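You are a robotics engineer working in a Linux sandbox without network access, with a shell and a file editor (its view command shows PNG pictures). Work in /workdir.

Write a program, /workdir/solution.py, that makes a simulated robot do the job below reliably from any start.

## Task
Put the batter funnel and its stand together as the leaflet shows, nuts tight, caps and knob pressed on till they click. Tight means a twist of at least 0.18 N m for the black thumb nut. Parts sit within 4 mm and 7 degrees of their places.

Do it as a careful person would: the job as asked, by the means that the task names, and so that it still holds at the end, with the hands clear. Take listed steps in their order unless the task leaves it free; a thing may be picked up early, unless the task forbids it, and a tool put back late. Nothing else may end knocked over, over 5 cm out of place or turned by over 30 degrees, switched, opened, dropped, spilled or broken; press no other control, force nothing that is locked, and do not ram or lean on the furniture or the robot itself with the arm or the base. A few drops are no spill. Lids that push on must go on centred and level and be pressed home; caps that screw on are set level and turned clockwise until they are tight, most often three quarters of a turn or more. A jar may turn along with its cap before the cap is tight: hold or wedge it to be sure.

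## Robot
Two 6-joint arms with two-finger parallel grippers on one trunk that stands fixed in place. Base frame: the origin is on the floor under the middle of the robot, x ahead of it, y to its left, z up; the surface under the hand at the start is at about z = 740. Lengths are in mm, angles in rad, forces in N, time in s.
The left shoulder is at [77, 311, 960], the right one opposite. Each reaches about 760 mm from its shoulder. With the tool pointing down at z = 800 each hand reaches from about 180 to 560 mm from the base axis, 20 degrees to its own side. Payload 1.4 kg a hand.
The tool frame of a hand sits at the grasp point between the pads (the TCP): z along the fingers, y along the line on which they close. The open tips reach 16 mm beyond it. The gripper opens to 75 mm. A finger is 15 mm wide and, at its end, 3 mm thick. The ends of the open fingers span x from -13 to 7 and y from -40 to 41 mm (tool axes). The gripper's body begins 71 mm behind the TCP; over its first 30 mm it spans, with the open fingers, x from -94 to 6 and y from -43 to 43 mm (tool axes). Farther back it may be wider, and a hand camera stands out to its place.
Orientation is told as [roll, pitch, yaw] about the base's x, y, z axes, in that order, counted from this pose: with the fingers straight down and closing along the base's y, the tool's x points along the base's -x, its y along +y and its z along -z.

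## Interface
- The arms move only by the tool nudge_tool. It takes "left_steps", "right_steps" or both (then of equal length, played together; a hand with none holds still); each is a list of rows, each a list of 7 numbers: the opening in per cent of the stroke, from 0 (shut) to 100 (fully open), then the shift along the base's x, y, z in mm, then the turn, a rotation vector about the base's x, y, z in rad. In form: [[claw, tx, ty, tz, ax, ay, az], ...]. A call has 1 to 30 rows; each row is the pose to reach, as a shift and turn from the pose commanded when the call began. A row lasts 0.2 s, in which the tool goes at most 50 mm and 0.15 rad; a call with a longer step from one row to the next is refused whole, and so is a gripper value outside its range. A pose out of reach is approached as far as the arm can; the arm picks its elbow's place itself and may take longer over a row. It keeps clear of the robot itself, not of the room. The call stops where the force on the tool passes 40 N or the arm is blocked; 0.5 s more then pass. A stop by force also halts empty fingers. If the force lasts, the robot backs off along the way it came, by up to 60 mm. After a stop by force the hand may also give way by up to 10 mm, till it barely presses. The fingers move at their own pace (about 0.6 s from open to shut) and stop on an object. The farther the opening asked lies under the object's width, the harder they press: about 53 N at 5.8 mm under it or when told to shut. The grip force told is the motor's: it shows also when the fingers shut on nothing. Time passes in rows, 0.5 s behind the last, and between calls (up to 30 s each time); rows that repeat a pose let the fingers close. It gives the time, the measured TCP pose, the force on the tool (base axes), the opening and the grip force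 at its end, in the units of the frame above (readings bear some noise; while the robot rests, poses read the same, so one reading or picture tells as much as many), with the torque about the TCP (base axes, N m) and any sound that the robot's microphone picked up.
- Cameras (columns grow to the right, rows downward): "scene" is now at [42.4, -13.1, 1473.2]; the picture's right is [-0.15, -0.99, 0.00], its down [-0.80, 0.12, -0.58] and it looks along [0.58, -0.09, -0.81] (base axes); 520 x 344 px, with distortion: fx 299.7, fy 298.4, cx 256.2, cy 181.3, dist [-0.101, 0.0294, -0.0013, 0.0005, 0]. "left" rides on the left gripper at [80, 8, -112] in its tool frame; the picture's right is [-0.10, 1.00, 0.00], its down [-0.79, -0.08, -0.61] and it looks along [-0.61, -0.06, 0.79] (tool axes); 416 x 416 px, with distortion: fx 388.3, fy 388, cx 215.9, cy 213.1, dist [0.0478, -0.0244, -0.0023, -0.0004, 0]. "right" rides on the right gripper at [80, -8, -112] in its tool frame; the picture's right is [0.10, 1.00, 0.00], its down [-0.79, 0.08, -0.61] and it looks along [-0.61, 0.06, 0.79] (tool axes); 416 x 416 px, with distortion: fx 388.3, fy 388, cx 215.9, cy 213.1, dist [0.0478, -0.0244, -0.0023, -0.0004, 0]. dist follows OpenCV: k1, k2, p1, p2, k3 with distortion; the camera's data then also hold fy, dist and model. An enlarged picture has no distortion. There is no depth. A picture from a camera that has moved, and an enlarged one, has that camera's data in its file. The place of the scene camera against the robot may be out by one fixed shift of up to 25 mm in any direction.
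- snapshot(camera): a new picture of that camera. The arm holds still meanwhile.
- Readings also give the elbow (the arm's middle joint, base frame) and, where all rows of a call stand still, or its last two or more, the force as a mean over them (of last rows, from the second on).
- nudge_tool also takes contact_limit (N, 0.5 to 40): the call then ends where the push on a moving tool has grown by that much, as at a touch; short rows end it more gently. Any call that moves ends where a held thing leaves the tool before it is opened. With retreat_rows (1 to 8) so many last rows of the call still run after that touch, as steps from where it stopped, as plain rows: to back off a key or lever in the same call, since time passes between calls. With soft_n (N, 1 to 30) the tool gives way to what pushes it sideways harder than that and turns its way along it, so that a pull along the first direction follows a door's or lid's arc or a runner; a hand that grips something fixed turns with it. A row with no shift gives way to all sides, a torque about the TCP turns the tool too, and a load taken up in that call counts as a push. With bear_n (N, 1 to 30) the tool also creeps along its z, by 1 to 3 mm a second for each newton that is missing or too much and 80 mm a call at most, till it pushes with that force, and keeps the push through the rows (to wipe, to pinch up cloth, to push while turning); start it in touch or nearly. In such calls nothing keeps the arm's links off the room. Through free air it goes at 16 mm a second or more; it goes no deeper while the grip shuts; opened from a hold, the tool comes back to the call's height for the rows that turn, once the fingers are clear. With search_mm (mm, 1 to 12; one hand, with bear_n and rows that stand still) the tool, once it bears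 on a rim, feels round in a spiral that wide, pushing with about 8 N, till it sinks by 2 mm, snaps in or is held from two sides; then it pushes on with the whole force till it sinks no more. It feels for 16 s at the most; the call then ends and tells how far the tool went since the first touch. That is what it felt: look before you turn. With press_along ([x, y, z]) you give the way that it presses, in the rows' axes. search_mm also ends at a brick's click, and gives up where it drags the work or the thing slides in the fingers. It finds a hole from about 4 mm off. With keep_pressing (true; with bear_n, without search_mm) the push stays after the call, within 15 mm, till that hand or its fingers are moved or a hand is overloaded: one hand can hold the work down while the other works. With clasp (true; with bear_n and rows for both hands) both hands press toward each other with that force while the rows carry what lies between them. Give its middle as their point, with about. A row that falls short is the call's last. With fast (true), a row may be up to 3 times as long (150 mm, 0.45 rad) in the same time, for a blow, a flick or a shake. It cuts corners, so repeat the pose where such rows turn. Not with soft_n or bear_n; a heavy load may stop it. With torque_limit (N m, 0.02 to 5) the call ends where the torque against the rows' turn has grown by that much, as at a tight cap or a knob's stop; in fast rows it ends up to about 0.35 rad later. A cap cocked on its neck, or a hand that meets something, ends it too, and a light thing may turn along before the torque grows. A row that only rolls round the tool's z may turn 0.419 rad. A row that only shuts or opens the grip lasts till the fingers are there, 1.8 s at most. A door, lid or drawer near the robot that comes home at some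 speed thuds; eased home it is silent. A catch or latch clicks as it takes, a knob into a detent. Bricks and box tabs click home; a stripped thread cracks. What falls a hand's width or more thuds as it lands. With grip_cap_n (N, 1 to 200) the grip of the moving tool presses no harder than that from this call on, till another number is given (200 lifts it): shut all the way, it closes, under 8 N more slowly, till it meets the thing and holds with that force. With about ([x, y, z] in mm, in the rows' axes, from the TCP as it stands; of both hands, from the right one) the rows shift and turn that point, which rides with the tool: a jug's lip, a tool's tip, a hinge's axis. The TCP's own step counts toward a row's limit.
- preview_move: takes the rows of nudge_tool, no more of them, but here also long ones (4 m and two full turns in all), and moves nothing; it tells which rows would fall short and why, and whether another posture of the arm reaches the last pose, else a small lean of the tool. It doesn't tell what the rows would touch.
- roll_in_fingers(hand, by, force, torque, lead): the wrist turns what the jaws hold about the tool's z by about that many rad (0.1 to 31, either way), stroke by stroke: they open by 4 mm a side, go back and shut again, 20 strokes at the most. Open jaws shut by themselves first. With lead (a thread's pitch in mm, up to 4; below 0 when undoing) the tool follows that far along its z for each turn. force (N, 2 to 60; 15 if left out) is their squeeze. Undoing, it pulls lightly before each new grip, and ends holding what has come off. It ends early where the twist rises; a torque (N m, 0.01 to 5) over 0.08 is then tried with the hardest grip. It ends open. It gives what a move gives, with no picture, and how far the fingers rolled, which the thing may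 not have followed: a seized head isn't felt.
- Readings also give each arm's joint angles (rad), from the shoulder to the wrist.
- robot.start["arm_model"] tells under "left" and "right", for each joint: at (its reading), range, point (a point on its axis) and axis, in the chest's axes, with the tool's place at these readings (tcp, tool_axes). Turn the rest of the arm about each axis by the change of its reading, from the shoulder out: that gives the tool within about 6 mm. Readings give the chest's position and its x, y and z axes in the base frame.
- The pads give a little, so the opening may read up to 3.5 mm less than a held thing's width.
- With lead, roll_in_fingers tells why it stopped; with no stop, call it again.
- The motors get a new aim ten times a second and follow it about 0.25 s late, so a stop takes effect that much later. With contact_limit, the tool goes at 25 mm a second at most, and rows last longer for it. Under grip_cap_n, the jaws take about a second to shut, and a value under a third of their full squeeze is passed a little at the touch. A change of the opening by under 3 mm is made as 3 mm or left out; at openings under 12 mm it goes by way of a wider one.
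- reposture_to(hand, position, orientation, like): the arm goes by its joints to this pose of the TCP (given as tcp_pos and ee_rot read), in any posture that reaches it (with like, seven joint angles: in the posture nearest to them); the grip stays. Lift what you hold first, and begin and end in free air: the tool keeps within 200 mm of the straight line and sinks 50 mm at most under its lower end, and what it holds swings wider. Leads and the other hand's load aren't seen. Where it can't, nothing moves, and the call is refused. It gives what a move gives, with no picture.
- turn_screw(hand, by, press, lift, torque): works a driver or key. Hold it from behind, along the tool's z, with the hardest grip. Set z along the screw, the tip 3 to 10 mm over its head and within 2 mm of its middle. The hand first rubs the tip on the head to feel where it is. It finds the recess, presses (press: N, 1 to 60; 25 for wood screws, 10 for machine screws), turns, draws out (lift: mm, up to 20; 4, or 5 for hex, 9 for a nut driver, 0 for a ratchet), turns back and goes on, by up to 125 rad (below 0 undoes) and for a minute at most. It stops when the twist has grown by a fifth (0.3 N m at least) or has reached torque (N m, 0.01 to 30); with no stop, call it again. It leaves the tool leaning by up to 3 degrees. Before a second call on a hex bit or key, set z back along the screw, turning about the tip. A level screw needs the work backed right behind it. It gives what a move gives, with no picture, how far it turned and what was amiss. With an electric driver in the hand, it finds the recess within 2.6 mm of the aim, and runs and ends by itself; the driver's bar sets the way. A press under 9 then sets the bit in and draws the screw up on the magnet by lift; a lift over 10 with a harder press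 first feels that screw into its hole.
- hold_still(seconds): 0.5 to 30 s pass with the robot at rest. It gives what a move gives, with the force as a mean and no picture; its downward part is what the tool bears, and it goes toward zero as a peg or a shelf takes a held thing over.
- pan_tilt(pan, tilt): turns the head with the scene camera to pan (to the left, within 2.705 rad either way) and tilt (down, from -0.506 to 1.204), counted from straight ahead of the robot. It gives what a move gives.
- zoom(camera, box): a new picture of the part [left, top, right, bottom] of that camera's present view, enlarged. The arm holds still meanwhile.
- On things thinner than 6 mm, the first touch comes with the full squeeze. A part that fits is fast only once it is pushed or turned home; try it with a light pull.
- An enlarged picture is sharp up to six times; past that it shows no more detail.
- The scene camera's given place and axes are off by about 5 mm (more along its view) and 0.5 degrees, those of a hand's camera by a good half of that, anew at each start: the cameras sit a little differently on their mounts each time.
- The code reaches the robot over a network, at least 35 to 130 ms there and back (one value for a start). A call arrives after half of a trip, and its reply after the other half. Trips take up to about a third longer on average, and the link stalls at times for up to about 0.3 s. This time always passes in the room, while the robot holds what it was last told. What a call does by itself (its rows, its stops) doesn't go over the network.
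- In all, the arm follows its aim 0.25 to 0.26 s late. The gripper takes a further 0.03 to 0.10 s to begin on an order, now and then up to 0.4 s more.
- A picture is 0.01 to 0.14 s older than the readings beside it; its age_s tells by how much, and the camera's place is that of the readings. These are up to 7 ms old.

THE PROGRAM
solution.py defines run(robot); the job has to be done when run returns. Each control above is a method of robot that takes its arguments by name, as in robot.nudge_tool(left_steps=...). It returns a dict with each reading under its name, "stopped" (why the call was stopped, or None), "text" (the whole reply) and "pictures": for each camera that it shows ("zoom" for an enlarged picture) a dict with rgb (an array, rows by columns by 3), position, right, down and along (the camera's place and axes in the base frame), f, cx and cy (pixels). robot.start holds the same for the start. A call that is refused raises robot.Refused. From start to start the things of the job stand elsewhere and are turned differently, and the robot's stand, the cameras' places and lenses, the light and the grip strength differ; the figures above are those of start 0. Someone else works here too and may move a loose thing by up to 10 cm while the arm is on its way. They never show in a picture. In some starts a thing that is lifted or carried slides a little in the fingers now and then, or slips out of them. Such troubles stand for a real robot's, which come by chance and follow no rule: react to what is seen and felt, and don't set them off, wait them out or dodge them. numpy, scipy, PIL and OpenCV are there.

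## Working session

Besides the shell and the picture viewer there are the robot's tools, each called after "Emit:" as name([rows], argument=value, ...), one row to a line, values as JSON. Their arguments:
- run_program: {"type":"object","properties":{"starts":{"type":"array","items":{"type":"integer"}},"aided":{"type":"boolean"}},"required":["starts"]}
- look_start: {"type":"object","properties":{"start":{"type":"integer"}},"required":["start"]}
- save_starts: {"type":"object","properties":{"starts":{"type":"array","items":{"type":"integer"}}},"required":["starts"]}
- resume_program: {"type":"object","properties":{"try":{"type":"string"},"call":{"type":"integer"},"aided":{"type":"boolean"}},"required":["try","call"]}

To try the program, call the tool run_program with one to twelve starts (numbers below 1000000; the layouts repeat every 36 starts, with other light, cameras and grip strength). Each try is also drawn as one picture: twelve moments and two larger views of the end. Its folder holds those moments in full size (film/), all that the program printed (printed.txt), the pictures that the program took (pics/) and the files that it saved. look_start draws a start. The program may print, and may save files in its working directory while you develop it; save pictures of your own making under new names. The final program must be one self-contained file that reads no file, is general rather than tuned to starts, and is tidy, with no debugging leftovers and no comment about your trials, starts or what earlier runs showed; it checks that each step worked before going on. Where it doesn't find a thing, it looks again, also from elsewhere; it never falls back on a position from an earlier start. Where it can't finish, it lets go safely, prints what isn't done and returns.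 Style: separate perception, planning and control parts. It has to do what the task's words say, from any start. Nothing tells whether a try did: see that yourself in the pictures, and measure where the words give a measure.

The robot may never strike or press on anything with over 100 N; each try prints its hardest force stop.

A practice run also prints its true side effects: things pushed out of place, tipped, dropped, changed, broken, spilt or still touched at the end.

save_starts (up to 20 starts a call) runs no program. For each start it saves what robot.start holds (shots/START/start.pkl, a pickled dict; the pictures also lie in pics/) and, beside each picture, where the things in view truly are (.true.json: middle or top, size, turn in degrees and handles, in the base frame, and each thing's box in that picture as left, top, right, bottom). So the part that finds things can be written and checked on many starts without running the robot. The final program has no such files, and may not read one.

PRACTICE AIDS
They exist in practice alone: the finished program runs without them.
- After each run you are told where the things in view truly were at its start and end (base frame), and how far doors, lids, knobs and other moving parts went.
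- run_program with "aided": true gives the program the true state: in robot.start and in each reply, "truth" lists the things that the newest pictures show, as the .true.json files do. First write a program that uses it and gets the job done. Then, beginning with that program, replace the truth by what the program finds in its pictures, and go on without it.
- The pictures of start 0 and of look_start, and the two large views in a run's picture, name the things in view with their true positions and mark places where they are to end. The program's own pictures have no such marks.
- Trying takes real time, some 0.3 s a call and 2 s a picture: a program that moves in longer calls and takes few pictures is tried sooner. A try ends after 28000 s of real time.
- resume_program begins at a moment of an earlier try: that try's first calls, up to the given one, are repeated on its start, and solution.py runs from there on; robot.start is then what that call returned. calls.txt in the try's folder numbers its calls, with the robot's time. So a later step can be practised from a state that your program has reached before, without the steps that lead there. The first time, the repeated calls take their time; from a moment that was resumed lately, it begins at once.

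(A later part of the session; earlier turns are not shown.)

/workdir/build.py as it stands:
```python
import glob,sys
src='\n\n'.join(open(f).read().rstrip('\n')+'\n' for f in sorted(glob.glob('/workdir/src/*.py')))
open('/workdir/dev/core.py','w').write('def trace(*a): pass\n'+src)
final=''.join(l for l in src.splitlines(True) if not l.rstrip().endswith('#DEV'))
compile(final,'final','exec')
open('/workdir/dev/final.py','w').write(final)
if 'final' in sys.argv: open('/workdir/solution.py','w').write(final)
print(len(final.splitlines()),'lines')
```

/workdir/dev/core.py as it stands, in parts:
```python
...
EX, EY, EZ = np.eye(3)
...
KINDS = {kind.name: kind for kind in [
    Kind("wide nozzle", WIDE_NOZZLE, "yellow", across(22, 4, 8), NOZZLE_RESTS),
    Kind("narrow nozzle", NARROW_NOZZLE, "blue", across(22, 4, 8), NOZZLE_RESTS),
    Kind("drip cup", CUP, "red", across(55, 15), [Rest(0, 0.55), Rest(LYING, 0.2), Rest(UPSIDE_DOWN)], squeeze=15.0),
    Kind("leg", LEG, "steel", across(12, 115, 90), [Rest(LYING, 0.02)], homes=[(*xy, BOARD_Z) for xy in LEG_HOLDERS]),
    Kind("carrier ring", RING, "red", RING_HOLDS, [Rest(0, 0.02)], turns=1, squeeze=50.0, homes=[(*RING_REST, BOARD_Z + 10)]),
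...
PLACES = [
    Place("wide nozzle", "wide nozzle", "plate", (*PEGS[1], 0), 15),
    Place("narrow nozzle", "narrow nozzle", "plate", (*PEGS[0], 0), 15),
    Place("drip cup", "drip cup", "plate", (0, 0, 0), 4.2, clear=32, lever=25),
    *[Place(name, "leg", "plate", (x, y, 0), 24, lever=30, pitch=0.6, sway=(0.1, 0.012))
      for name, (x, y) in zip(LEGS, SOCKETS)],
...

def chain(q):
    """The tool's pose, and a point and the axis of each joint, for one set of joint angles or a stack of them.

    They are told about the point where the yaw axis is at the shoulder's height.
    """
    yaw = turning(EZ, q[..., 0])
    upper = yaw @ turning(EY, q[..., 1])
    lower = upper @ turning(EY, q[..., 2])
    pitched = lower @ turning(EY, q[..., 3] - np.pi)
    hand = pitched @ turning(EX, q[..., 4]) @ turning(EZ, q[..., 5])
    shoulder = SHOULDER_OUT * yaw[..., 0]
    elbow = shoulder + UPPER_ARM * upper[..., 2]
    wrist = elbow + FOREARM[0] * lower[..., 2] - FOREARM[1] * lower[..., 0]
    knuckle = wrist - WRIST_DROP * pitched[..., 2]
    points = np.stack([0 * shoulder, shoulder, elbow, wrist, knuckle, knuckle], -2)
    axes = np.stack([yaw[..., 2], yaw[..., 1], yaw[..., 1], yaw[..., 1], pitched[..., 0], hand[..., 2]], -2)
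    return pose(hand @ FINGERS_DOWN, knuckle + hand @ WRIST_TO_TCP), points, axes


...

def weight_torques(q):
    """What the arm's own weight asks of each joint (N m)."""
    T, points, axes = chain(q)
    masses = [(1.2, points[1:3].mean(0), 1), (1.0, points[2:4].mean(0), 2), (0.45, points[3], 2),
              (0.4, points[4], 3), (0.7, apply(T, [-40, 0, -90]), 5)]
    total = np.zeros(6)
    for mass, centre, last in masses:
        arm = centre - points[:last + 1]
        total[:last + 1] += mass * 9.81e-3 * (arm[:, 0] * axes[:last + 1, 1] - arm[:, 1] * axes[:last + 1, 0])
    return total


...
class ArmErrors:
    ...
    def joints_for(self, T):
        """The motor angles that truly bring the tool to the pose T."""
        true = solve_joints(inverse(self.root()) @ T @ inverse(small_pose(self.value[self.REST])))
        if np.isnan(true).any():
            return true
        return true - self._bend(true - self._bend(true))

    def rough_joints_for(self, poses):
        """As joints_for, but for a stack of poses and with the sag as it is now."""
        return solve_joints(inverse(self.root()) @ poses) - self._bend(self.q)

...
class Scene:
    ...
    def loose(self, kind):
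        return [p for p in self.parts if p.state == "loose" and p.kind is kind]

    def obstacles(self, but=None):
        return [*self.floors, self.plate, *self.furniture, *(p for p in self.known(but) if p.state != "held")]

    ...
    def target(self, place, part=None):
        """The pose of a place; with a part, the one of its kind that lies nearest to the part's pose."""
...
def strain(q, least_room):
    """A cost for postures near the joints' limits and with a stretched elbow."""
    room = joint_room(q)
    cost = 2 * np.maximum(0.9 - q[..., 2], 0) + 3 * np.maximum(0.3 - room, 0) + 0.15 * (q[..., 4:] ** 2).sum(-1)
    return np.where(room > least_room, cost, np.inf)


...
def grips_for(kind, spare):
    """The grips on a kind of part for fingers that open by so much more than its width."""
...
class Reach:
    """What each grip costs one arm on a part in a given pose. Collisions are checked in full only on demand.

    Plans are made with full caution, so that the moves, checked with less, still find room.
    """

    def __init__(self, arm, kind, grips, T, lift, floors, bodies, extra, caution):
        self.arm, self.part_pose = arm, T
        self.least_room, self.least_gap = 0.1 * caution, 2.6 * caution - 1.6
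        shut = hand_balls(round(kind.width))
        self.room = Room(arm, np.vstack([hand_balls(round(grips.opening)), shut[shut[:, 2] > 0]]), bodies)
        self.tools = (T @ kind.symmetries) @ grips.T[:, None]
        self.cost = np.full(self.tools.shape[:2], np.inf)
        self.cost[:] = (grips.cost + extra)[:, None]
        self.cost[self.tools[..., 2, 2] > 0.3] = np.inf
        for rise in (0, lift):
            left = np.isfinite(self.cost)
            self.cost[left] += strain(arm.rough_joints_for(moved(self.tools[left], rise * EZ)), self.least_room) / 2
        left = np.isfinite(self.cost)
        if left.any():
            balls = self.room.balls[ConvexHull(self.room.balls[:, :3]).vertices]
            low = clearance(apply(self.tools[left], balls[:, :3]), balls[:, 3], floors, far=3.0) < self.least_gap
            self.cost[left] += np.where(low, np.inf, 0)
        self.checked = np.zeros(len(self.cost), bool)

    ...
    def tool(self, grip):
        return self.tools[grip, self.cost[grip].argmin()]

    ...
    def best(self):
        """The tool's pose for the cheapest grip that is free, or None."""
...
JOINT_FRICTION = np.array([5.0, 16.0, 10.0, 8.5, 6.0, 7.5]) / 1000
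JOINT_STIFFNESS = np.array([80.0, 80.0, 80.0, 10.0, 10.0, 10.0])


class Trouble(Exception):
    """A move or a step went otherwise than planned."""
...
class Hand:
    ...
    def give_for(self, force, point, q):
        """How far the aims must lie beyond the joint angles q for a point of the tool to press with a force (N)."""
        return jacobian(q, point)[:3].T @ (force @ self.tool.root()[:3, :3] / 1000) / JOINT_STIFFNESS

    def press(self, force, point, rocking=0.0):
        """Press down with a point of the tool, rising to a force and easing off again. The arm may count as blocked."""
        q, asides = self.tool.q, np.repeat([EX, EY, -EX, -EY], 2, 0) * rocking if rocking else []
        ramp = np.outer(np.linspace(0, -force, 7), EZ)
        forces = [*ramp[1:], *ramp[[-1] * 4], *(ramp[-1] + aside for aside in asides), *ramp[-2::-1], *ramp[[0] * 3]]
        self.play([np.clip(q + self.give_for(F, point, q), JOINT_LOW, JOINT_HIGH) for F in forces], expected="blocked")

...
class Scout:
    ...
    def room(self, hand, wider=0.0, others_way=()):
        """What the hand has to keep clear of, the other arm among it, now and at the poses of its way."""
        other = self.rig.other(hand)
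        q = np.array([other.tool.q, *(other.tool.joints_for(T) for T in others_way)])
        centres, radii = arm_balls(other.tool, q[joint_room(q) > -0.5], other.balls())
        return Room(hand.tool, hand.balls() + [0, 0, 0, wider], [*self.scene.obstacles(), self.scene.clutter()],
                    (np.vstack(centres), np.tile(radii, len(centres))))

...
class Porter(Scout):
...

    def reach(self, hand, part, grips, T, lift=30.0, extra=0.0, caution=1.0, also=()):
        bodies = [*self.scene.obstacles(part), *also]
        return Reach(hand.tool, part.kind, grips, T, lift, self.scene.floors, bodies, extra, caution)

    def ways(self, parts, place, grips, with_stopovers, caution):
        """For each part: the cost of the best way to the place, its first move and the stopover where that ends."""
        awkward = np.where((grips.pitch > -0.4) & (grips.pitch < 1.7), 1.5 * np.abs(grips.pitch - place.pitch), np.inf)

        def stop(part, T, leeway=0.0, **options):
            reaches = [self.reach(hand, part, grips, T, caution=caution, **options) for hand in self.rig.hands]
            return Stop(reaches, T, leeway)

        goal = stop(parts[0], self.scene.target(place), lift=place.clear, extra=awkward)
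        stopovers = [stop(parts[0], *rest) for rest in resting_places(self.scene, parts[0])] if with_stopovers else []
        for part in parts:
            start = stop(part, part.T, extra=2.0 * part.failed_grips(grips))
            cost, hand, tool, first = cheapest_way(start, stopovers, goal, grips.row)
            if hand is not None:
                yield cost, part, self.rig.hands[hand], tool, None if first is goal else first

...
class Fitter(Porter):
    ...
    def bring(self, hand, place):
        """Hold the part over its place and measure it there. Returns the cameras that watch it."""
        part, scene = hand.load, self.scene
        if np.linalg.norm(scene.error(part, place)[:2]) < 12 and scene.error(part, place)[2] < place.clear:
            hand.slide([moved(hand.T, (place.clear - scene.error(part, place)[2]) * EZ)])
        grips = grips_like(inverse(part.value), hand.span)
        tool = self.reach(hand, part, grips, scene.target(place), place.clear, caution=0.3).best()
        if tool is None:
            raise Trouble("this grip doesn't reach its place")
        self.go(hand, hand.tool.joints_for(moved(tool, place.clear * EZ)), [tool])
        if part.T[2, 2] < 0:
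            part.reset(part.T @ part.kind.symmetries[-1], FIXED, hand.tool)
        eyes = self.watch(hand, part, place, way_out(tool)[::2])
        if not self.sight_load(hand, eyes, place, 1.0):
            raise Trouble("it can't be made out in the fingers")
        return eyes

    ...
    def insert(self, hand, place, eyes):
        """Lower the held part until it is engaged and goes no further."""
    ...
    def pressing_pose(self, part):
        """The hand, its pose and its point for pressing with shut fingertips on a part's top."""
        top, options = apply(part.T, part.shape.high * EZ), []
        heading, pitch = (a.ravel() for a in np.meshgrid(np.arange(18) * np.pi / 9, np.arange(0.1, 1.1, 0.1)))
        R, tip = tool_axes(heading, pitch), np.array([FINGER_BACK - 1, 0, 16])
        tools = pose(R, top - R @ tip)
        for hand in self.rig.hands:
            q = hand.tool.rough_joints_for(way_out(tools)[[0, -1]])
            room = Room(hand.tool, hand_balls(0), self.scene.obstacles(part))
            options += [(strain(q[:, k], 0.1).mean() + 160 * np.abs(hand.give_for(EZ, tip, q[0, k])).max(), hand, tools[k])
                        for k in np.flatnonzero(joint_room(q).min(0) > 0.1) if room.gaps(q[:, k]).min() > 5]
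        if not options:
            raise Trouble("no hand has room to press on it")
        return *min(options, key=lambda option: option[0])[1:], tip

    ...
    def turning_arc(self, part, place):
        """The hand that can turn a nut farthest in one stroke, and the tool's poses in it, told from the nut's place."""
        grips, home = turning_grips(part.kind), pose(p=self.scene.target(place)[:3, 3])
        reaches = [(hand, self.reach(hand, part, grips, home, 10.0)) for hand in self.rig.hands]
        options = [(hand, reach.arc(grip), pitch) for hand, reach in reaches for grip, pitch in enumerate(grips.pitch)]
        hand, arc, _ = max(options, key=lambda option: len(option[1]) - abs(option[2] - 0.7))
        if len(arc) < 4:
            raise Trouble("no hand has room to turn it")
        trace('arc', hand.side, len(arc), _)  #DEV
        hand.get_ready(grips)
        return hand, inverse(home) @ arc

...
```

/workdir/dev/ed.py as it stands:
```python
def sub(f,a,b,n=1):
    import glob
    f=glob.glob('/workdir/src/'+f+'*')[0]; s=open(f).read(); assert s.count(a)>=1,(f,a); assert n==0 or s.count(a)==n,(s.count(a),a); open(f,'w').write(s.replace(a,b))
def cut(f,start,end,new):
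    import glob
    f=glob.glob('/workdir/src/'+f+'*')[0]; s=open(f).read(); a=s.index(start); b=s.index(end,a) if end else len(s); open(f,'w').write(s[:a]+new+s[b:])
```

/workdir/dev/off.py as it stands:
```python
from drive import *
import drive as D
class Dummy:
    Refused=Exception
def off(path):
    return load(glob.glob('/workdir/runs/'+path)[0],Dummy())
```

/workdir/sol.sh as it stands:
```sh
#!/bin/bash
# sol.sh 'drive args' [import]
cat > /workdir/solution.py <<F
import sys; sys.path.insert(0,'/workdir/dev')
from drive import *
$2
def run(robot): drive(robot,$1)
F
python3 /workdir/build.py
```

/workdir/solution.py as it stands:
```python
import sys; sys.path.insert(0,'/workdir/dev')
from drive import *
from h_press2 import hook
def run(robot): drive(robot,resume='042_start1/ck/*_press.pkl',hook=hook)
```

```bash
cd /workdir && cut -c1-200 runs/043_start1/log.txt
```

```text
[556 578s] RESUMED /workdir/runs/042_start1/ck/0556_press.pkl
[556 578s] left [-1.   0.6  2.3 -1.3  0.2  0. ] lag26 279.96911227308834 [-0.2 16.8 12.2 64.2 -0.2 -0.1]
[556 578s] 0 read [0.2, -1.3, 0.6] [0.03, 0.05, 0.04] model [ 0.2  1.5 -4.7] [-93. -93. -27.] moved [-0. -0. -0. -0. -0. -0.]
[557 580s] 4 read [0.7, -0.7, 3.3] [-0.05, 0.0, 0.04] model [-0.2 -0.7 -4.5] [-10. -16.  14.] moved [-0.   0.6 -1.5  4.   5.3 -1.6]
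[558 582s] 8 read [0.6, -1.1, 7.2] [-0.03, -0.02, 0.01] model [-0.5 -1.  -7.8] [ 3. -9. 27.] moved [-0.5  0.8 -3.9  7.6 10.1 -5.5]
[559 582s] STOPPED stopped in row 6 (left hand): the arm was blocked; the commanded pose is now the measured one
[559 584s] 12 read [-1.1, 0.2, -0.7] [-0.09, -0.09, 0.02] model [ 0.  0. -0.] [-0.  0.  0.] moved [  0.1  -0.3   6.6 -23.2 -13.6  -4.8]
[560 584s] STOPPED stopped in row 8 (left hand): the arm was blocked; the commanded pose is now the measured one
[560 587s] 15 read [-1.5, 2.8, 1.6] [-0.03, -0.06, 0.04] model [ 0.  0. -0.] [-0.  0.  0.] moved [  0.9  -2.1   0.2 -11.5  -4.   -4.6]
[561 587s] STOPPED stopped in row 9 (left hand): the arm was blocked; the commanded pose is now the measured one
[561 590s] 18 read [-1.6, 2.5, 2.5] [-0.02, -0.01, 0.03] model [ 0.  0. -0.] [-0.  0.  0.] moved [  1.3  -5.5   4.5 -14.7  -7.1 -10.7]
[562 590s] STOPPED stopped in row 10 (left hand): the arm was blocked; the commanded pose is now the measured one
[562 590s] TEXT heard: snap
[562 592s] 21 read [-2.4, 4.0, 3.9] [0.03, -0.03, 0.06] model [ 0.  0. -0.] [-0.  0.  0.] moved [ 1.6 -5.5 -2.3 -1.1  6.  -2.5]
[563 592s] STOPPED stopped in row 8 (left hand): the arm was blocked; the commanded pose is now the measured one
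[563 594s] 24 read [-2.4, 5.3, 5.3] [0.21, 0.06, -0.04] model [ 0.  0. -0.] [-0.  0.  0.] moved [  1.   -5.8  -3.4 -10.7   2.    0.6]
[564 596s] 0 read [0.2, -0.3, 0.4] [-0.15, -0.15, 0.06] model [-8.2 14.2  3.4] [-10.   4. -70.] moved [ 3.4 -6.7 -2.3  3.7  8.9  1.6]
[565 596s] look 236 head 0.97 s0.4 PLATE:0.97/77/0.1 BOARD:0.96/112/0.0
```

```bash
cd /workdir && python3 - <<'E'
import sys; sys.path.insert(0,'/workdir/dev')
from ed import *
sub('i_','''JOINT_STIFFNESS = np.array([80.0, 80.0, 80.0, 10.0, 10.0, 10.0])
''','')
sub('c_','''

def chain(q):''','''JOINT_STIFFNESS = np.array([80.0, 80.0, 80.0, 10.0, 10.0, 10.0])


def chain(q):''')
sub('c_','''def weight_torques(q):''','''def softness(q):
    """By how many mm the tool gives way upward for each newton."""
    T, points, axes = chain(q)
    levers = np.cross(axes, T[..., None, :3, 3] - points)[..., 2]
    return (levers ** 2 / JOINT_STIFFNESS).sum(-1) / 1000


def weight_torques(q):''')
sub('h_','''    Plans are made with full caution, so that the moves, checked with less, still find room.
    """

    def __init__(self, arm, kind, grips, T, lift, floors, bodies, extra, caution):''','''    Plans are made with full caution, so that the moves, checked with less, still find room.
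    A part that has to be pressed needs a firm posture.
    """

    def __init__(self, arm, kind, grips, T, floors, bodies, lift=30.0, extra=0.0, caution=1.0, firm=False):''')
sub('h_','''        left = np.isfinite(self.cost)
        if left.any():
''','''        left = np.isfinite(self.cost)
        if firm:
            give = softness(arm.rough_joints_for(self.tools[left]))
            self.cost[left] += np.where(give < 7.0 / caution, give ** 2 / 6, np.inf)
        if left.any():
''')
sub('j_','''    def reach(self, hand, part, grips, T, lift=30.0, extra=0.0, caution=1.0, also=()):
        bodies = [*self.scene.obstacles(part), *also]
        return Reach(hand.tool, part.kind, grips, T, lift, self.scene.floors, bodies, extra, caution)
''','''    def reach(self, hand, part, grips, T, also=(), **options):
        return Reach(hand.tool, part.kind, grips, T, self.scene.floors, [*self.scene.obstacles(part), *also], **options)
''')
sub('j_','''lift=place.clear, extra=awkward)''','''lift=place.clear, extra=awkward, firm=place.finish == "click")''')
sub('j_','''scene.target(place), place.clear, caution=0.3).best()''','''scene.target(place), lift=place.clear, caution=0.3,
                          firm=place.finish == "click").best()''')
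sub('j_','''self.reach(hand, part, grips, home, 10.0)''','''self.reach(hand, part, grips, home, lift=10.0)''')
sub('j_','''strain(q[:, k], 0.1).mean() + 160 * np.abs(hand.give_for(EZ, tip, q[0, k])).max()''','''strain(q[:, k], 0.1).mean() + softness(q[0, k]) / 2''')
sub('i_','''        """Press down with a point of the tool, rising to a force and easing off again. The arm may count as blocked."""
''','''        """Press down with a point of the tool, rising to a force and easing off again.

        If it lags too far behind its aim, the arm counts as blocked; in a soft posture it therefore presses less.
        """
''')
sub('i_','''np.linspace(0, -force, 7)''','''np.linspace(0, -min(force, 215 / softness(q)), 7)''')
E
python3 build.py; cd dev; cat > t37.py <<'E'
from off import *
job=off('042_start1/ck/*_press.pkl'); print(softness(job.rig.hands[0].tool.q))
for s in (0,1,4,5,14,16):
  out=[]
  for k in (7,8,9,16):
    try: job=off(f'036_start{s}/ck/*_{k}.pkl')
    except IndexError: continue
    place=PLACES[k]; kind=KINDS[place.kind]; part=job.scene.loose(kind)[0]; row=[]
    for hand in job.rig.hands:
        r=job.reach(hand,part,grips_for(kind,14.),job.scene.target(place),lift=place.clear,firm=True,caution=.999); t=r.best()
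        row.append(hand.side[0]+('-' if t is None else f'{softness(hand.tool.joints_for(t)):.1f}/{np.degrees(np.arccos(-t[2,2])):.0f}'))
    out.append(f'{k}: '+' '.join(row))
  print(s,' | '.join(out))
E
python3 t37.py
```

```text
2950 lines
10.623702751197591
0 7: l5.8/40 r4.9/30 | 8: l3.0/20 r3.3/10 | 9: l3.9/20 r2.6/10 | 16: l4.4/30 r3.7/20
1 7: l6.7/80 r4.0/30 | 8: l3.2/10 r2.9/20 | 9: l5.3/30 r2.1/10 | 16: l5.2/30 r3.1/20
4 7: l6.5/90 r4.2/20 | 8: l3.6/20 r2.9/10 | 9: l5.4/90 r2.2/0
5 7: l- r6.6/90 | 8: l4.3/30 r4.8/30 | 9: l6.1/90 r3.6/20 | 16: l6.8/40 r5.6/90
14 7: l6.2/90 r6.7/40 | 8: l3.0/10 r4.6/30 | 9: l4.1/20 r3.3/20 | 16: l4.8/30 r5.3/40
16 7: l5.5/30 r4.8/30 | 8: l2.8/10 r3.4/20 | 9: l4.0/20 r2.4/10 | 16: l4.4/30 r3.5/20
```

```bash
cd /workdir && sed -i 's|give < 7.0 / caution|give < 7.5 / caution|' src/h_planning.py && ./sol.sh "tries=8"
```

```text
2950 lines
```

Emit:
run_program(starts=[36,37,40,42,43,51,8,9,10,11,12,17])

```text
start 36: the program ran to its end; ended at 1488 s after 1123 calls; force stops 0; side effects: none; picture: runs/044_start36/film.png
truly, at the start (base frame, mm): stand leg middle [560.0, 355.0, 828.0], turned -90.0 degrees; stand leg middle [560.0, 297.0, 828.0], turned -90.0 degrees; drip cup middle [490.0, 120.0, 763.0], turned -157.0 degrees; narrow nozzle middle [533.0, -229.0, 763.0], turned 108.0 degrees; wide nozzle middle [362.0, -195.0, 763.0], turned 40.0 degrees; carrier ring middle [413.0, 280.0, 785.0], turned -90.0 degrees; steel batter funnel middle [503.0, -379.0, 815.0], turned 81.0 degrees; valve rod middle [550.0, -185.0, 832.0], turned -90.0 degrees; valve spring middle [472.0, -229.0, 765.0], turned -170.0 degrees; valve bridge middle [390.0, -340.0, 765.0], turned -90.0 degrees; leg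 cap middle [278.0, -149.0, 759.0], turned 98.0 degrees; leg cap middle [330.0, 128.0, 759.0], turned -122.0 degrees; black thumb nut middle [320.0, -300.0, 759.0], turned -90.0 degrees; black thumb nut middle [323.0, -413.0, 759.0], turned -42.0 degrees; valve knob middle [252.0, 49.0, 753.0], turned -94.0 degrees; enamel foot plate middle [423.0, -30.0, 771.0], turned -90.0 degrees
truly, at the end (base frame, mm): stand leg middle [382.0, -84.0, 842.0], turned -148.0 degrees; stand leg middle [511.0, -30.0, 842.0], turned -124.0 degrees; stand leg middle [381.0, 24.0, 842.0], turned -128.0 degrees; drip cup middle [436.0, -29.0, 777.0], turned 172.0 degrees; narrow nozzle middle [337.0, -5.0, 777.0], turned -152.0 degrees; wide nozzle middle [338.0, -54.0, 777.0], turned 55.0 degrees; carrier ring middle [444.0, -30.0, 925.0], turned -90.0 degrees; steel batter funnel middle [435.0, -31.0, 866.0], turned 90.0 degrees; valve rod middle [435.0, -30.0, 885.0], turned -75.0 degrees; valve spring middle [434.0, -31.0, 916.0], turned -170.0 degrees; valve bridge middle [435.0, -30.0, 925.0], turned 90.0 degrees; leg cap middle [382.0, -85.0, 916.0], turned -4.0 degrees; leg cap middle [381.0, 23.0, 916.0], turned 152.0 degrees; leg cap middle [511.0, -29.0, 916.0], turned -171.0 degrees; black thumb nut middle [435.0, -106.0, 945.0], turned -58.0 degrees; black thumb nut middle [435.0, 46.0, 945.0], turned 35.0 degrees
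cap: no hand can bring it to its place
cap: no hand can bring it to its place
cap: no hand can bring it to its place
cap: no hand can bring it to its place
done

start 37: the program ran to its end; ended at 1807 s after 1203 calls; force stops 0; side effects: none; picture: runs/044_start37/film.png
truly, at the start (base frame, mm): stand leg middle [560.0, 305.0, 828.0], turned -90.0 degrees; stand leg middle [560.0, 247.0, 828.0], turned -90.0 degrees; stand leg middle [560.0, 189.0, 828.0], turned -90.0 degrees; drip cup middle [542.0, 86.0, 763.0], turned -11.0 degrees; narrow nozzle middle [366.0, -285.0, 763.0], turned 127.0 degrees; wide nozzle middle [279.0, -171.0, 763.0], turned -148.0 degrees; carrier ring middle [413.0, 230.0, 785.0], turned -90.0 degrees; steel batter funnel middle [507.0, -479.0, 815.0], turned -90.0 degrees; valve spring middle [310.0, -279.0, 765.0], turned -24.0 degrees; valve bridge middle [398.0, -455.0, 760.0], turned 88.0 degrees; leg cap middle [241.0, -99.0, 747.0], turned 104.0 degrees; leg cap middle [231.0, 122.0, 749.0], turned 108.0 degrees; leg cap middle [475.0, 76.0, 759.0], turned 70.0 degrees; black thumb nut middle [320.0, -350.0, 759.0], turned -90.0 degrees; black thumb nut middle [336.0, -481.0, 759.0], turned 104.0 degrees; valve knob middle [578.0, -335.0, 763.0], turned 8.0 degrees
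truly, at the end (base frame, mm): stand leg middle [382.0, -134.0, 842.0], turned -141.0 degrees; stand leg middle [381.0, -26.0, 842.0], turned -127.0 degrees; drip cup middle [435.0, -81.0, 777.0], turned -25.0 degrees; narrow nozzle middle [337.0, -55.0, 777.0], turned 170.0 degrees; wide nozzle middle [337.0, -104.0, 777.0], turned -147.0 degrees; carrier ring middle [444.0, -80.0, 925.0], turned -90.0 degrees; steel batter funnel middle [435.0, -79.0, 866.0], turned -90.0 degrees; valve rod middle [435.0, -79.0, 885.0], turned -75.0 degrees; valve spring middle [436.0, -79.0, 916.0], turned -12.0 degrees; valve bridge middle [435.0, -79.0, 925.0], turned -90.0 degrees; leg cap middle [382.0, -134.0, 916.0], turned -111.0 degrees; leg cap middle [381.0, -26.0, 916.0], turned 16.0 degrees; leg cap middle [511.0, -81.0, 916.0], turned 133.0 degrees; black thumb nut middle [435.0, -156.0, 945.0], turned -71.0 degrees; black thumb nut middle [436.0, -4.0, 945.0], turned 124.0 degrees; valve knob middle [435.0, -79.0, 965.0], turned 39.0 degrees
right leg: it doesn't sit right
cap on the left leg: it isn't seen at its place
done

start 40: the program ran to its end; ended at 1351 s after 1059 calls; force stops 0; side effects: none; picture: runs/044_start40/film.png
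truly, at the start (base frame, mm): stand leg middle [560.0, 305.0, 828.0], turned -90.0 degrees; stand leg middle [560.0, 247.0, 828.0], turned -90.0 degrees; stand leg middle [560.0, 189.0, 828.0], turned -90.0 degrees; drip cup middle [570.0, 113.0, 763.0], turned -167.0 degrees; narrow nozzle middle [454.0, -247.0, 763.0], turned 129.0 degrees; wide nozzle middle [340.0, -342.0, 763.0], turned -13.0 degrees; carrier ring middle [413.0, 230.0, 785.0], turned -90.0 degrees; steel batter funnel middle [505.0, -390.0, 815.0], turned -90.0 degrees; valve rod middle [550.0, -235.0, 832.0], turned -90.0 degrees; valve spring middle [279.0, -284.0, 765.0], turned -40.0 degrees; valve bridge middle [390.0, -390.0, 765.0], turned -90.0 degrees; leg cap middle [282.0, 30.0, 759.0], turned 177.0 degrees; leg cap middle [249.0, 189.0, 747.0], turned 61.0 degrees; leg cap middle [262.0, -125.0, 749.0], turned -97.0 degrees; black thumb nut middle [287.0, -347.0, 759.0], turned -117.0 degrees; black thumb nut middle [304.0, -439.0, 759.0], turned -23.0 degrees
truly, at the end (base frame, mm): stand leg middle [382.0, -135.0, 842.0], turned -141.0 degrees; stand leg middle [381.0, -27.0, 842.0], turned -127.0 degrees; drip cup middle [436.0, -81.0, 777.0], turned -152.0 degrees; narrow nozzle middle [337.0, -56.0, 777.0], turned 174.0 degrees; wide nozzle middle [336.0, -104.0, 777.0], turned 33.0 degrees; carrier ring middle [444.0, -81.0, 925.0], turned -89.0 degrees; steel batter funnel middle [434.0, -80.0, 866.0], turned -89.0 degrees; valve rod middle [434.0, -80.0, 885.0], turned -57.0 degrees; valve spring middle [434.0, -80.0, 916.0], turned -10.0 degrees; valve bridge middle [435.0, -80.0, 925.0], turned 91.0 degrees; leg cap middle [512.0, -79.0, 916.0], turned 86.0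 degrees; leg cap middle [383.0, -136.0, 916.0], turned 119.0 degrees; leg cap middle [380.0, -28.0, 916.0], turned -13.0 degrees; black thumb nut middle [287.0, -347.0, 759.0], turned -117.0 degrees; black thumb nut middle [434.0, -5.0, 945.0], turned 22.0 degrees; valve knob middle [388.0, -216.0, 765.0], turned 91.0 degrees
failed

start 42: the program ran to its end; ended at 1917 s after 1408 calls; force stops 0; side effects: none; picture: runs/044_start42/film.png
truly, at the start (base frame, mm): stand leg middle [560.0, 355.0, 828.0], turned -90.0 degrees; stand leg middle [560.0, 297.0, 828.0], turned -90.0 degrees; drip cup middle [505.0, 140.0, 763.0], turned -90.0 degrees; narrow nozzle middle [320.0, -175.0, 763.0], turned -90.0 degrees; wide nozzle middle [353.0, -221.0, 763.0], turned -176.0 degrees; carrier ring middle [413.0, 280.0, 785.0], turned -90.0 degrees; steel batter funnel middle [500.0, -390.0, 815.0], turned 79.0 degrees; valve rod middle [550.0, -185.0, 832.0], turned -90.0 degrees; valve spring middle [261.0, -418.0, 746.0], turned -94.0 degrees; valve bridge middle [390.0, -340.0, 765.0], turned -90.0 degrees; leg cap middle [261.0, 42.0, 749.0], turned 88.0 degrees; leg cap middle [239.0, 209.0, 747.0], turned -157.0 degrees; leg cap middle [593.0, 122.0, 759.0], turned -62.0 degrees; black thumb nut middle [320.0, -300.0, 759.0], turned -90.0 degrees; black thumb nut middle [282.0, -384.0, 759.0], turned 9.0 degrees; valve knob middle [279.0, -128.0, 763.0], turned -19.0 degrees
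truly, at the end (base frame, mm): stand leg middle [381.0, 24.0, 842.0], turned -131.0 degrees; stand leg middle [381.0, -83.0, 842.0], turned -117.0 degrees; drip cup middle [435.0, -31.0, 777.0], turned -120.0 degrees; narrow nozzle middle [337.0, -6.0, 777.0], turned -74.0 degrees; wide nozzle middle [337.0, -54.0, 777.0], turned -147.0 degrees; carrier ring middle [444.0, -30.0, 925.0], turned -90.0 degrees; steel batter funnel middle [435.0, -30.0, 866.0], turned 90.0 degrees; valve rod middle [435.0, -30.0, 885.0], turned -76.0 degrees; valve spring middle [435.0, -31.0, 916.0], turned -23.0 degrees; valve bridge middle [435.0, -29.0, 925.0], turned 89.0 degrees; leg cap middle [381.0, 24.0, 916.0], turned 40.0 degrees; leg cap middle [381.0, -83.0, 916.0], turned -133.0 degrees; leg cap middle [511.0, -29.0, 916.0], turned -86.0 degrees; black thumb nut middle [435.0, 46.0, 945.0], turned -32.0 degrees; black thumb nut middle [435.0, -106.0, 945.0], turned 79.0 degrees; valve knob middle [279.0, -128.0, 763.0], turned -19.0 degrees
cap on the far leg: this grip doesn't reach its place
cap on the far leg: this grip doesn't reach its place
cap on the far leg: this grip doesn't reach its place
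cap on the far leg: this grip doesn't reach its place
cap on the far leg: this grip doesn't reach its place
cap on the far leg: this grip doesn't reach its place
spring: stopped in row 3 (right hand): the held thing left the tool; the commanded pose is now the measured one
spring: the fingers don't get round it
spring: it doesn't sit right
right thumb nut: this grip doesn't reach its place
right thumb nut: this grip doesn't reach its place
failed

start 43: the program ran to its end; ended at 1812 s after 1393 calls; force stops 0; side effects: none; picture: runs/044_start43/film.png
truly, at the start (base frame, mm): stand leg middle [510.0, 405.0, 828.0], turned -90.0 degrees; stand leg middle [510.0, 289.0, 828.0], turned -90.0 degrees; drip cup middle [516.0, 178.0, 763.0], turned -159.0 degrees; wide nozzle middle [235.0, 127.0, 763.0], turned 18.0 degrees; carrier ring middle [363.0, 330.0, 785.0], turned -90.0 degrees; steel batter funnel middle [482.0, -310.0, 815.0], turned 97.0 degrees; valve rod middle [500.0, -135.0, 832.0], turned -90.0 degrees; valve spring middle [564.0, -125.0, 746.0], turned -91.0 degrees; valve bridge middle [340.0, -290.0, 765.0], turned -90.0 degrees; leg cap middle [418.0, 175.0, 759.0], turned -36.0 degrees; leg cap middle [472.0, 296.0, 759.0], turned 8.0 degrees; black thumb nut middle [270.0, -250.0, 759.0], turned -90.0 degrees; black thumb nut middle [266.0, -392.0, 759.0], turned 42.0 degrees; valve knob middle [208.0, -142.0, 753.0], turned 100.0 degrees; enamel foot plate middle [373.0, 20.0, 771.0], turned -90.0 degrees; bamboo parts board middle [385.0, 20.0, 758.0], turned -90.0 degrees
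truly, at the end (base frame, mm): stand leg middle [331.0, -34.0, 842.0], turned -159.0 degrees; stand leg middle [331.0, 74.0, 842.0], turned -139.0 degrees; drip cup middle [386.0, 20.0, 777.0], turned 170.0 degrees; narrow nozzle middle [287.0, 44.0, 777.0], turned 170.0 degrees; wide nozzle middle [287.0, -3.0, 777.0], turned -31.0 degrees; carrier ring middle [394.0, 20.0, 925.0], turned -90.0 degrees; steel batter funnel middle [385.0, 21.0, 866.0], turned 90.0 degrees; valve rod middle [385.0, 21.0, 885.0], turned -64.0 degrees; valve spring middle [385.0, 20.0, 916.0], turned -134.0 degrees; valve bridge middle [385.0, 21.0, 925.0], turned -90.0 degrees; leg cap middle [331.0, 74.0, 916.0], turned -70.0 degrees; leg cap middle [461.0, 20.0, 916.0], turned -34.0 degrees; leg cap middle [331.0, -33.0, 916.0], turned -5.0 degrees; black thumb nut middle [385.0, 96.0, 945.0], turned -77.0 degrees; black thumb nut middle [385.0, -56.0, 945.0], turned 102.0 degrees; valve knob middle [385.0, 21.0, 965.0], turned -162.0 degrees
spring: no hand can bring it to its place
spring: no hand can bring it to its place
spring: no hand can bring it to its place
spring: no hand can bring it to its place
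cap on the right leg: it doesn't go in
done

start 51: the program ran to its end; ended at 1677 s after 1277 calls; force stops 0; side effects: none; picture: runs/044_start51/film.png
truly, at the start (base frame, mm): stand leg middle [510.0, 255.0, 828.0], turned -90.0 degrees; stand leg middle [510.0, 197.0, 828.0], turned -90.0 degrees; stand leg middle [510.0, 139.0, 828.0], turned -90.0 degrees; drip cup middle [490.0, 72.0, 763.0], turned 17.0 degrees; narrow nozzle middle [190.0, -440.0, 749.0], turned 48.0 degrees; wide nozzle middle [190.0, -108.0, 749.0], turned -99.0 degrees; carrier ring middle [363.0, 180.0, 785.0], turned -90.0 degrees; steel batter funnel middle [500.0, -452.0, 815.0], turned -42.0 degrees; valve rod middle [500.0, -285.0, 832.0], turned -90.0 degrees; valve spring middle [196.0, -222.0, 746.0], turned 71.0 degrees; valve bridge middle [340.0, -440.0, 765.0], turned -90.0 degrees; leg cap middle [243.0, -76.0, 759.0], turned 83.0 degrees; leg cap middle [189.0, -22.0, 747.0], turned 52.0 degrees; leg cap middle [248.0, 145.0, 759.0], turned -39.0 degrees; black thumb nut middle [285.0, -402.0, 759.0], turned -84.0 degrees; black thumb nut middle [291.0, -558.0, 759.0], turned -64.0 degrees
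truly, at the end (base frame, mm): stand leg middle [331.0, -184.0, 842.0], turned -131.0 degrees; stand leg middle [331.0, -76.0, 842.0], turned -139.0 degrees; drip cup middle [386.0, -131.0, 777.0], turned -13.0 degrees; narrow nozzle middle [287.0, -106.0, 777.0], turned -157.0 degrees; wide nozzle middle [287.0, -153.0, 777.0], turned -52.0 degrees; carrier ring middle [394.0, -131.0, 925.0], turned -91.0 degrees; steel batter funnel middle [385.0, -130.0, 866.0], turned 89.0 degrees; valve rod middle [385.0, -130.0, 885.0], turned -59.0 degrees; valve bridge middle [385.0, -130.0, 925.0], turned 89.0 degrees; leg cap middle [332.0, -76.0, 916.0], turned 18.0 degrees; leg cap middle [332.0, -184.0, 916.0], turned 165.0 degrees; leg cap middle [461.0, -132.0, 916.0], turned -68.0 degrees; black thumb nut middle [385.0, -207.0, 945.0], turned -37.0 degrees; black thumb nut middle [386.0, -55.0, 945.0], turned -7.0 degrees; valve knob middle [385.0, -130.0, 965.0], turned 150.0 degrees; dish towel middle [581.0, 448.0, 769.0], its own corners [[681.0, 372.0, 741.0], [543.0, 446.0, 741.0], [429.0, 434.0, 747.0], [680.0, 440.0, 786.0]], 16% lying open
cap: no hand can bring it to its place
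cap: no hand can bring it to its place
done

start 8: the program ran to its end; ended at 1758 s after 1269 calls; force stops 0; side effects: none; picture: runs/044_start8/film.png
truly, at the start (base frame, mm): stand leg middle [510.0, 305.0, 828.0], turned -90.0 degrees; stand leg middle [510.0, 189.0, 828.0], turned -90.0 degrees; drip cup middle [488.0, 83.0, 763.0], turned 153.0 degrees; narrow nozzle middle [230.0, -169.0, 763.0], turned 105.0 degrees; wide nozzle middle [574.0, -307.0, 749.0], turned -132.0 degrees; carrier ring middle [363.0, 230.0, 785.0], turned -90.0 degrees; steel batter funnel middle [499.0, -439.0, 815.0], turned -23.0 degrees; valve rod middle [500.0, -235.0, 832.0], turned -90.0 degrees; valve spring middle [233.0, -112.0, 765.0], turned -20.0 degrees; valve bridge middle [263.0, -437.0, 760.0], turned -173.0 degrees; leg cap middle [233.0, 115.0, 759.0], turned 173.0 degrees; leg cap middle [233.0, -50.0, 759.0], turned -65.0 degrees; leg cap middle [438.0, -221.0, 759.0], turned -1.0 degrees; black thumb nut middle [250.0, -355.0, 759.0], turned -149.0 degrees; black thumb nut middle [333.0, -508.0, 759.0], turned -28.0 degrees; valve knob middle [297.0, -299.0, 763.0], turned -158.0 degrees
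truly, at the end (base frame, mm): stand leg middle [331.0, -133.0, 842.0], turned -157.0 degrees; stand leg middle [332.0, -26.0, 842.0], turned -130.0 degrees; drip cup middle [384.0, -80.0, 777.0], turned 139.0 degrees; narrow nozzle middle [287.0, -56.0, 777.0], turned 67.0 degrees; wide nozzle middle [288.0, -103.0, 777.0], turned 23.0 degrees; carrier ring middle [394.0, -80.0, 925.0], turned -91.0 degrees; steel batter funnel middle [385.0, -80.0, 866.0], turned 89.0 degrees; valve rod middle [385.0, -80.0, 885.0], turned -58.0 degrees; valve spring middle [386.0, -80.0, 916.0], turned 7.0 degrees; valve bridge middle [385.0, -80.0, 925.0], turned 89.0 degrees; leg cap middle [461.0, -80.0, 916.0], turned 57.0 degrees; leg cap middle [333.0, -25.0, 916.0], turned -104.0 degrees; leg cap middle [331.0, -132.0, 916.0], turned -46.0 degrees; black thumb nut middle [385.0, -156.0, 945.0], turned -75.0 degrees; black thumb nut middle [386.0, -4.0, 945.0], turned 24.0 degrees; valve knob middle [385.0, -80.0, 965.0], turned 159.0 degrees
spring: it doesn't sit right
done

start 9: the program ran to its end; ended at 1689 s after 1262 calls; force stops 0; side effects: dropper nut is still touched; picture: runs/044_start9/film.png
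truly, at the start (base frame, mm): stand leg middle [610.0, 247.0, 828.0], turned -90.0 degrees; stand leg middle [610.0, 189.0, 828.0], turned -90.0 degrees; drip cup middle [536.0, 67.0, 763.0], turned 176.0 degrees; narrow nozzle middle [328.0, -310.0, 763.0], turned 5.0 degrees; wide nozzle middle [351.0, -202.0, 763.0], turned -173.0 degrees; carrier ring middle [463.0, 230.0, 785.0], turned -90.0 degrees; steel batter funnel middle [559.0, -479.0, 815.0], turned -87.0 degrees; valve rod middle [600.0, -235.0, 832.0], turned -90.0 degrees; valve spring middle [609.0, 62.0, 765.0], turned 122.0 degrees; valve bridge middle [437.0, -477.0, 760.0], turned 93.0 degrees; leg cap middle [478.0, 117.0, 759.0], turned -105.0 degrees; leg cap middle [357.0, 147.0, 759.0], turned 65.0 degrees; leg cap middle [339.0, -17.0, 759.0], turned -25.0 degrees; black thumb nut middle [370.0, -350.0, 759.0], turned -90.0 degrees; black thumb nut middle [349.0, -445.0, 759.0], turned 79.0 degrees; valve knob middle [467.0, -316.0, 763.0], turned -77.0 degrees
truly, at the end (base frame, mm): stand leg middle [431.0, -133.0, 842.0], turned -145.0 degrees; stand leg middle [433.0, -25.0, 842.0], turned -128.0 degrees; drip cup middle [485.0, -80.0, 777.0], turned 161.0 degrees; narrow nozzle middle [388.0, -55.0, 777.0], turned 18.0 degrees; wide nozzle middle [387.0, -102.0, 777.0], turned -160.0 degrees; carrier ring middle [495.0, -81.0, 926.0], turned -92.0 degrees; steel batter funnel middle [487.0, -81.0, 866.0], turned -92.0 degrees; valve rod middle [487.0, -81.0, 885.0], turned -66.0 degrees; valve bridge middle [486.0, -81.0, 925.0], turned -93.0 degrees; leg cap middle [563.0, -82.0, 916.0], turned -153.0 degrees; leg cap middle [435.0, -25.0, 918.0], turned -9.0 degrees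; leg cap middle [431.0, -133.0, 916.0], turned -92.0 degrees; black thumb nut middle [489.0, -4.0, 945.0], turned -108.0 degrees; black thumb nut middle [536.0, -260.0, 790.0], turned 108.0 degrees; valve knob middle [467.0, -316.0, 763.0], turned -77.0 degrees; enamel foot plate middle [473.0, -79.0, 771.0], turned -90.0 degrees
spring: it has gone from between the fingers
spring: it isn't where it was seen
left thumb nut: stopped in row 30 (left hand): the held thing left the tool; the commanded pose is now the measured one
left thumb nut: stopped in row 20 (left hand): the held thing left the tool; the commanded pose is now the measured one
left thumb nut: stopped in row 4 (left hand): the held thing left the tool; the commanded pose is now the measured one
left thumb nut: it doesn't sit right
left thumb nut: it isn't where it was seen
left thumb nut: it doesn't go in
left thumb nut: this grip doesn't reach its place
left thumb nut: this grip doesn't reach its place
failed

start 10: the program ran to its end; ended at 909 s after 913 calls; force stops 0; side effects: none; picture: runs/044_start10/film.png
truly, at the start (base frame, mm): stand leg middle [660.0, 405.0, 828.0], turned -90.0 degrees; stand leg middle [660.0, 347.0, 828.0], turned -90.0 degrees; stand leg middle [660.0, 289.0, 828.0], turned -90.0 degrees; drip cup middle [364.0, 253.0, 760.0], turned -50.0 degrees; wide nozzle middle [379.0, -214.0, 763.0], turned 167.0 degrees; carrier ring middle [513.0, 330.0, 785.0], turned -90.0 degrees; valve rod middle [650.0, -135.0, 832.0], turned -90.0 degrees; valve spring middle [422.0, -107.0, 765.0], turned 169.0 degrees; valve bridge middle [490.0, -290.0, 765.0], turned -90.0 degrees; leg cap middle [407.0, 164.0, 759.0], turned -2.0 degrees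; leg cap middle [605.0, 198.0, 759.0], turned 179.0 degrees; leg cap middle [473.0, 180.0, 759.0], turned 135.0 degrees; black thumb nut middle [420.0, -250.0, 759.0], turned -90.0 degrees; black thumb nut middle [384.0, -301.0, 759.0], turned -11.0 degrees; valve knob middle [376.0, -30.0, 763.0], turned -148.0 degrees; enamel foot plate middle [522.0, 20.0, 771.0], turned -90.0 degrees
truly, at the end (base frame, mm): stand leg middle [481.0, -34.0, 842.0], turned -149.0 degrees; stand leg middle [481.0, 74.0, 842.0], turned -120.0 degrees; stand leg middle [611.0, 20.0, 842.0], turned -118.0 degrees; drip cup middle [535.0, 21.0, 777.0], turned -47.0 degrees; narrow nozzle middle [437.0, 44.0, 777.0], turned 172.0 degrees; wide nozzle middle [436.0, -3.0, 777.0], turned -175.0 degrees; carrier ring middle [544.0, 20.0, 925.0], turned -90.0 degrees; steel batter funnel middle [535.0, 21.0, 866.0], turned -90.0 degrees; valve rod middle [535.0, 22.0, 885.0], turned -75.0 degrees; valve spring middle [535.0, 22.0, 916.0], turned 174.0 degrees; valve bridge middle [490.0, -290.0, 765.0], turned -90.0 degrees; leg cap middle [481.0, -34.0, 916.0], turned 17.0 degrees; leg cap middle [481.0, 74.0, 916.0], turned -137.0 degrees; leg cap middle [611.0, 20.0, 916.0], turned 85.0 degrees; black thumb nut middle [420.0, -250.0, 759.0], turned -90.0 degrees; black thumb nut middle [384.0, -301.0, 759.0], turned -11.0 degrees
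cap on the far leg: it isn't where it was seen
valve rod: it doesn't sit right
bridge: no hand can bring it to its place
bridge: no hand can bring it to its place
bridge: no hand can bring it to its place
bridge: no hand can bring it to its place
bridge: no hand can bring it to its place
bridge: no hand can bring it to its place
bridge: no hand can bring it to its place
bridge: no hand can bring it to its place
failed

start 11: the program ran to its end; ended at 444 s after 459 calls; force stops 0; side effects: none; picture: runs/044_start11/film.png
truly, at the start (base frame, mm): stand leg middle [610.0, 297.0, 828.0], turned -90.0 degrees; stand leg middle [610.0, 239.0, 828.0], turned -90.0 degrees; drip cup middle [507.0, 147.0, 763.0], turned -10.0 degrees; narrow nozzle middle [491.0, -222.0, 763.0], turned -136.0 degrees; wide nozzle middle [337.0, -171.0, 763.0], turned -114.0 degrees; carrier ring middle [463.0, 280.0, 785.0], turned -90.0 degrees; steel batter funnel middle [595.0, -381.0, 815.0], turned -134.0 degrees; valve rod middle [600.0, -185.0, 832.0], turned -90.0 degrees; valve spring middle [356.0, -229.0, 765.0], turned -94.0 degrees; valve bridge middle [440.0, -340.0, 765.0], turned -90.0 degrees; leg cap middle [298.0, -9.0, 747.0], turned -8.0 degrees; leg cap middle [444.0, 129.0, 759.0], turned -5.0 degrees; leg cap middle [607.0, 149.0, 759.0], turned 76.0 degrees; black thumb nut middle [370.0, -300.0, 759.0], turned -90.0 degrees; black thumb nut middle [335.0, -436.0, 759.0], turned -42.0 degrees; valve knob middle [401.0, -177.0, 763.0], turned 118.0 degrees
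truly, at the end (base frame, mm): stand leg middle [431.0, -84.0, 842.0], turned -135.0 degrees; stand leg middle [561.0, -30.0, 842.0], turned -121.0 degrees; stand leg middle [431.0, 24.0, 842.0], turned -121.0 degrees; drip cup middle [484.0, -30.0, 777.0], turned -39.0 degrees; narrow nozzle middle [387.0, -6.0, 777.0], turned -91.0 degrees; wide nozzle middle [386.0, -54.0, 777.0], turned -114.0 degrees; carrier ring middle [493.0, -30.0, 925.0], turned -90.0 degrees; steel batter funnel middle [595.0, -381.0, 815.0], turned -134.0 degrees; valve rod middle [600.0, -185.0, 832.0], turned -90.0 degrees; valve spring middle [356.0, -229.0, 765.0], turned -94.0 degrees; valve bridge middle [440.0, -340.0, 765.0], turned -90.0 degrees; leg cap middle [298.0, -9.0, 747.0], turned -8.0 degrees; leg cap middle [561.0, -30.0, 916.0], turned -3.0 degrees; leg cap middle [607.0, 149.0, 759.0], turned 76.0 degrees; black thumb nut middle [370.0, -300.0, 759.0], turned -90.0 degrees; valve knob middle [401.0, -177.0, 763.0], turned 118.0 degrees
failed

start 12: the program ran to its end; ended at 1410 s after 1223 calls; force stops 0; side effects: none; picture: runs/044_start12/film.png
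truly, at the start (base frame, mm): stand leg middle [610.0, 347.0, 828.0], turned -90.0 degrees; stand leg middle [610.0, 289.0, 828.0], turned -90.0 degrees; drip cup middle [512.0, 163.0, 763.0], turned 14.0 degrees; narrow nozzle middle [333.0, -139.0, 763.0], turned 85.0 degrees; wide nozzle middle [284.0, -377.0, 749.0], turned -101.0 degrees; carrier ring middle [463.0, 330.0, 785.0], turned -90.0 degrees; steel batter funnel middle [555.0, -290.0, 815.0], turned -90.0 degrees; valve rod middle [600.0, -135.0, 832.0], turned -90.0 degrees; valve spring middle [620.0, -172.0, 765.0], turned -12.0 degrees; valve bridge middle [399.0, -388.0, 760.0], turned 90.0 degrees; leg cap middle [335.0, -80.0, 759.0], turned 158.0 degrees; leg cap middle [328.0, 25.0, 759.0], turned 6.0 degrees; leg cap middle [404.0, 212.0, 759.0], turned 87.0 degrees; black thumb nut middle [394.0, -269.0, 759.0], turned -93.0 degrees; valve knob middle [334.0, 105.0, 763.0], turned -118.0 degrees; enamel foot plate middle [473.0, 20.0, 771.0], turned -90.0 degrees
truly, at the end (base frame, mm): stand leg middle [428.0, 73.0, 842.0], turned -134.0 degrees; stand leg middle [427.0, -35.0, 842.0], turned -135.0 degrees; stand leg middle [558.0, 18.0, 842.0], turned -121.0 degrees; drip cup middle [481.0, 20.0, 777.0], turned -1.0 degrees; narrow nozzle middle [383.0, 44.0, 777.0], turned 100.0 degrees; wide nozzle middle [383.0, -3.0, 777.0], turned -128.0 degrees; carrier ring middle [490.0, 19.0, 925.0], turned -90.0 degrees; steel batter funnel middle [413.0, -307.0, 789.0], turned -126.0 degrees; valve rod middle [598.0, -146.0, 832.0], turned -83.0 degrees; valve spring middle [615.0, -174.0, 765.0], turned -13.0 degrees; valve bridge middle [386.0, -418.0, 760.0], turned 102.0 degrees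; leg cap middle [428.0, 73.0, 916.0], turned 172.0 degrees; leg cap middle [427.0, -35.0, 916.0], turned -75.0 degrees; leg cap middle [558.0, 19.0, 916.0], turned 101.0 degrees; black thumb nut middle [636.0, -286.0, 759.0], turned 151.0 degrees; black thumb nut middle [306.0, -237.0, 747.0], turned 112.0 degrees
spring: no hand can bring it to its place
thumb nut: no hand can bring it to its place
thumb nut: no hand can bring it to its place
drip cup: this grip doesn't reach its place
drip cup: this grip doesn't reach its place
funnel: stopped in row 6 (right hand): the held thing left the tool; the commanded pose is now the measured one
funnel: the fingers missed it
funnel: it isn't where it was seen
funnel: it isn't where it was seen
funnel: it isn't where it was seen
funnel: it isn't where it was seen
funnel: it isn't where it was seen
funnel: it isn't where it was seen
failed

start 17: the program ran to its end; ended at 1831 s after 1879 calls; force stops 0; side effects: none; picture: runs/044_start17/film.png
truly, at the start (base frame, mm): stand leg middle [510.0, 405.0, 828.0], turned -90.0 degrees; stand leg middle [510.0, 347.0, 828.0], turned -90.0 degrees; stand leg middle [510.0, 289.0, 828.0], turned -90.0 degrees; drip cup middle [499.0, 230.0, 763.0], turned 103.0 degrees; narrow nozzle middle [281.0, -162.0, 763.0], turned -80.0 degrees; wide nozzle middle [459.0, -124.0, 763.0], turned 7.0 degrees; carrier ring middle [363.0, 330.0, 785.0], turned -90.0 degrees; steel batter funnel middle [491.0, -325.0, 815.0], turned -180.0 degrees; valve rod middle [500.0, -135.0, 832.0], turned -90.0 degrees; valve spring middle [339.0, -226.0, 765.0], turned 143.0 degrees; valve bridge middle [327.0, -369.0, 760.0], turned 102.0 degrees; leg cap middle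 [381.0, 189.0, 759.0], turned 139.0 degrees; leg cap middle [228.0, -25.0, 759.0], turned 108.0 degrees; leg cap middle [257.0, 288.0, 759.0], turned 180.0 degrees; black thumb nut middle [270.0, -250.0, 759.0], turned -90.0 degrees; black thumb nut middle [239.0, -380.0, 759.0], turned -65.0 degrees
truly, at the end (base frame, mm): stand leg middle [331.0, 74.0, 842.0], turned -155.0 degrees; stand leg middle [331.0, -34.0, 842.0], turned -153.0 degrees; stand leg middle [461.0, 19.0, 842.0], turned -120.0 degrees; drip cup middle [385.0, 19.0, 777.0], turned 118.0 degrees; narrow nozzle middle [287.0, 44.0, 777.0], turned -67.0 degrees; wide nozzle middle [287.0, -5.0, 777.0], turned -67.0 degrees; carrier ring middle [393.0, 20.0, 925.0], turned -90.0 degrees; steel batter funnel middle [384.0, 20.0, 866.0], turned -90.0 degrees; valve rod middle [384.0, 20.0, 885.0], turned -58.0 degrees; valve spring middle [385.0, 20.0, 916.0], turned 160.0 degrees; valve bridge middle [384.0, 20.0, 925.0], turned -90.0 degrees; leg cap middle [461.0, 19.0, 916.0], turned 158.0 degrees; leg cap middle [331.0, -34.0, 916.0], turned 30.0 degrees; leg cap middle [331.0, 74.0, 916.0], turned -170.0 degrees; black thumb nut middle [385.0, 96.0, 945.0], turned -89.0 degrees; enamel foot plate middle [372.0, 20.0, 771.0], turned -90.0 degrees
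wide nozzle: it doesn't go in
wide nozzle: it doesn't go in
wide nozzle: it doesn't go in
narrow nozzle: it doesn't go in
narrow nozzle: it doesn't go in
cap on the far leg: it isn't where it was seen
failed
```

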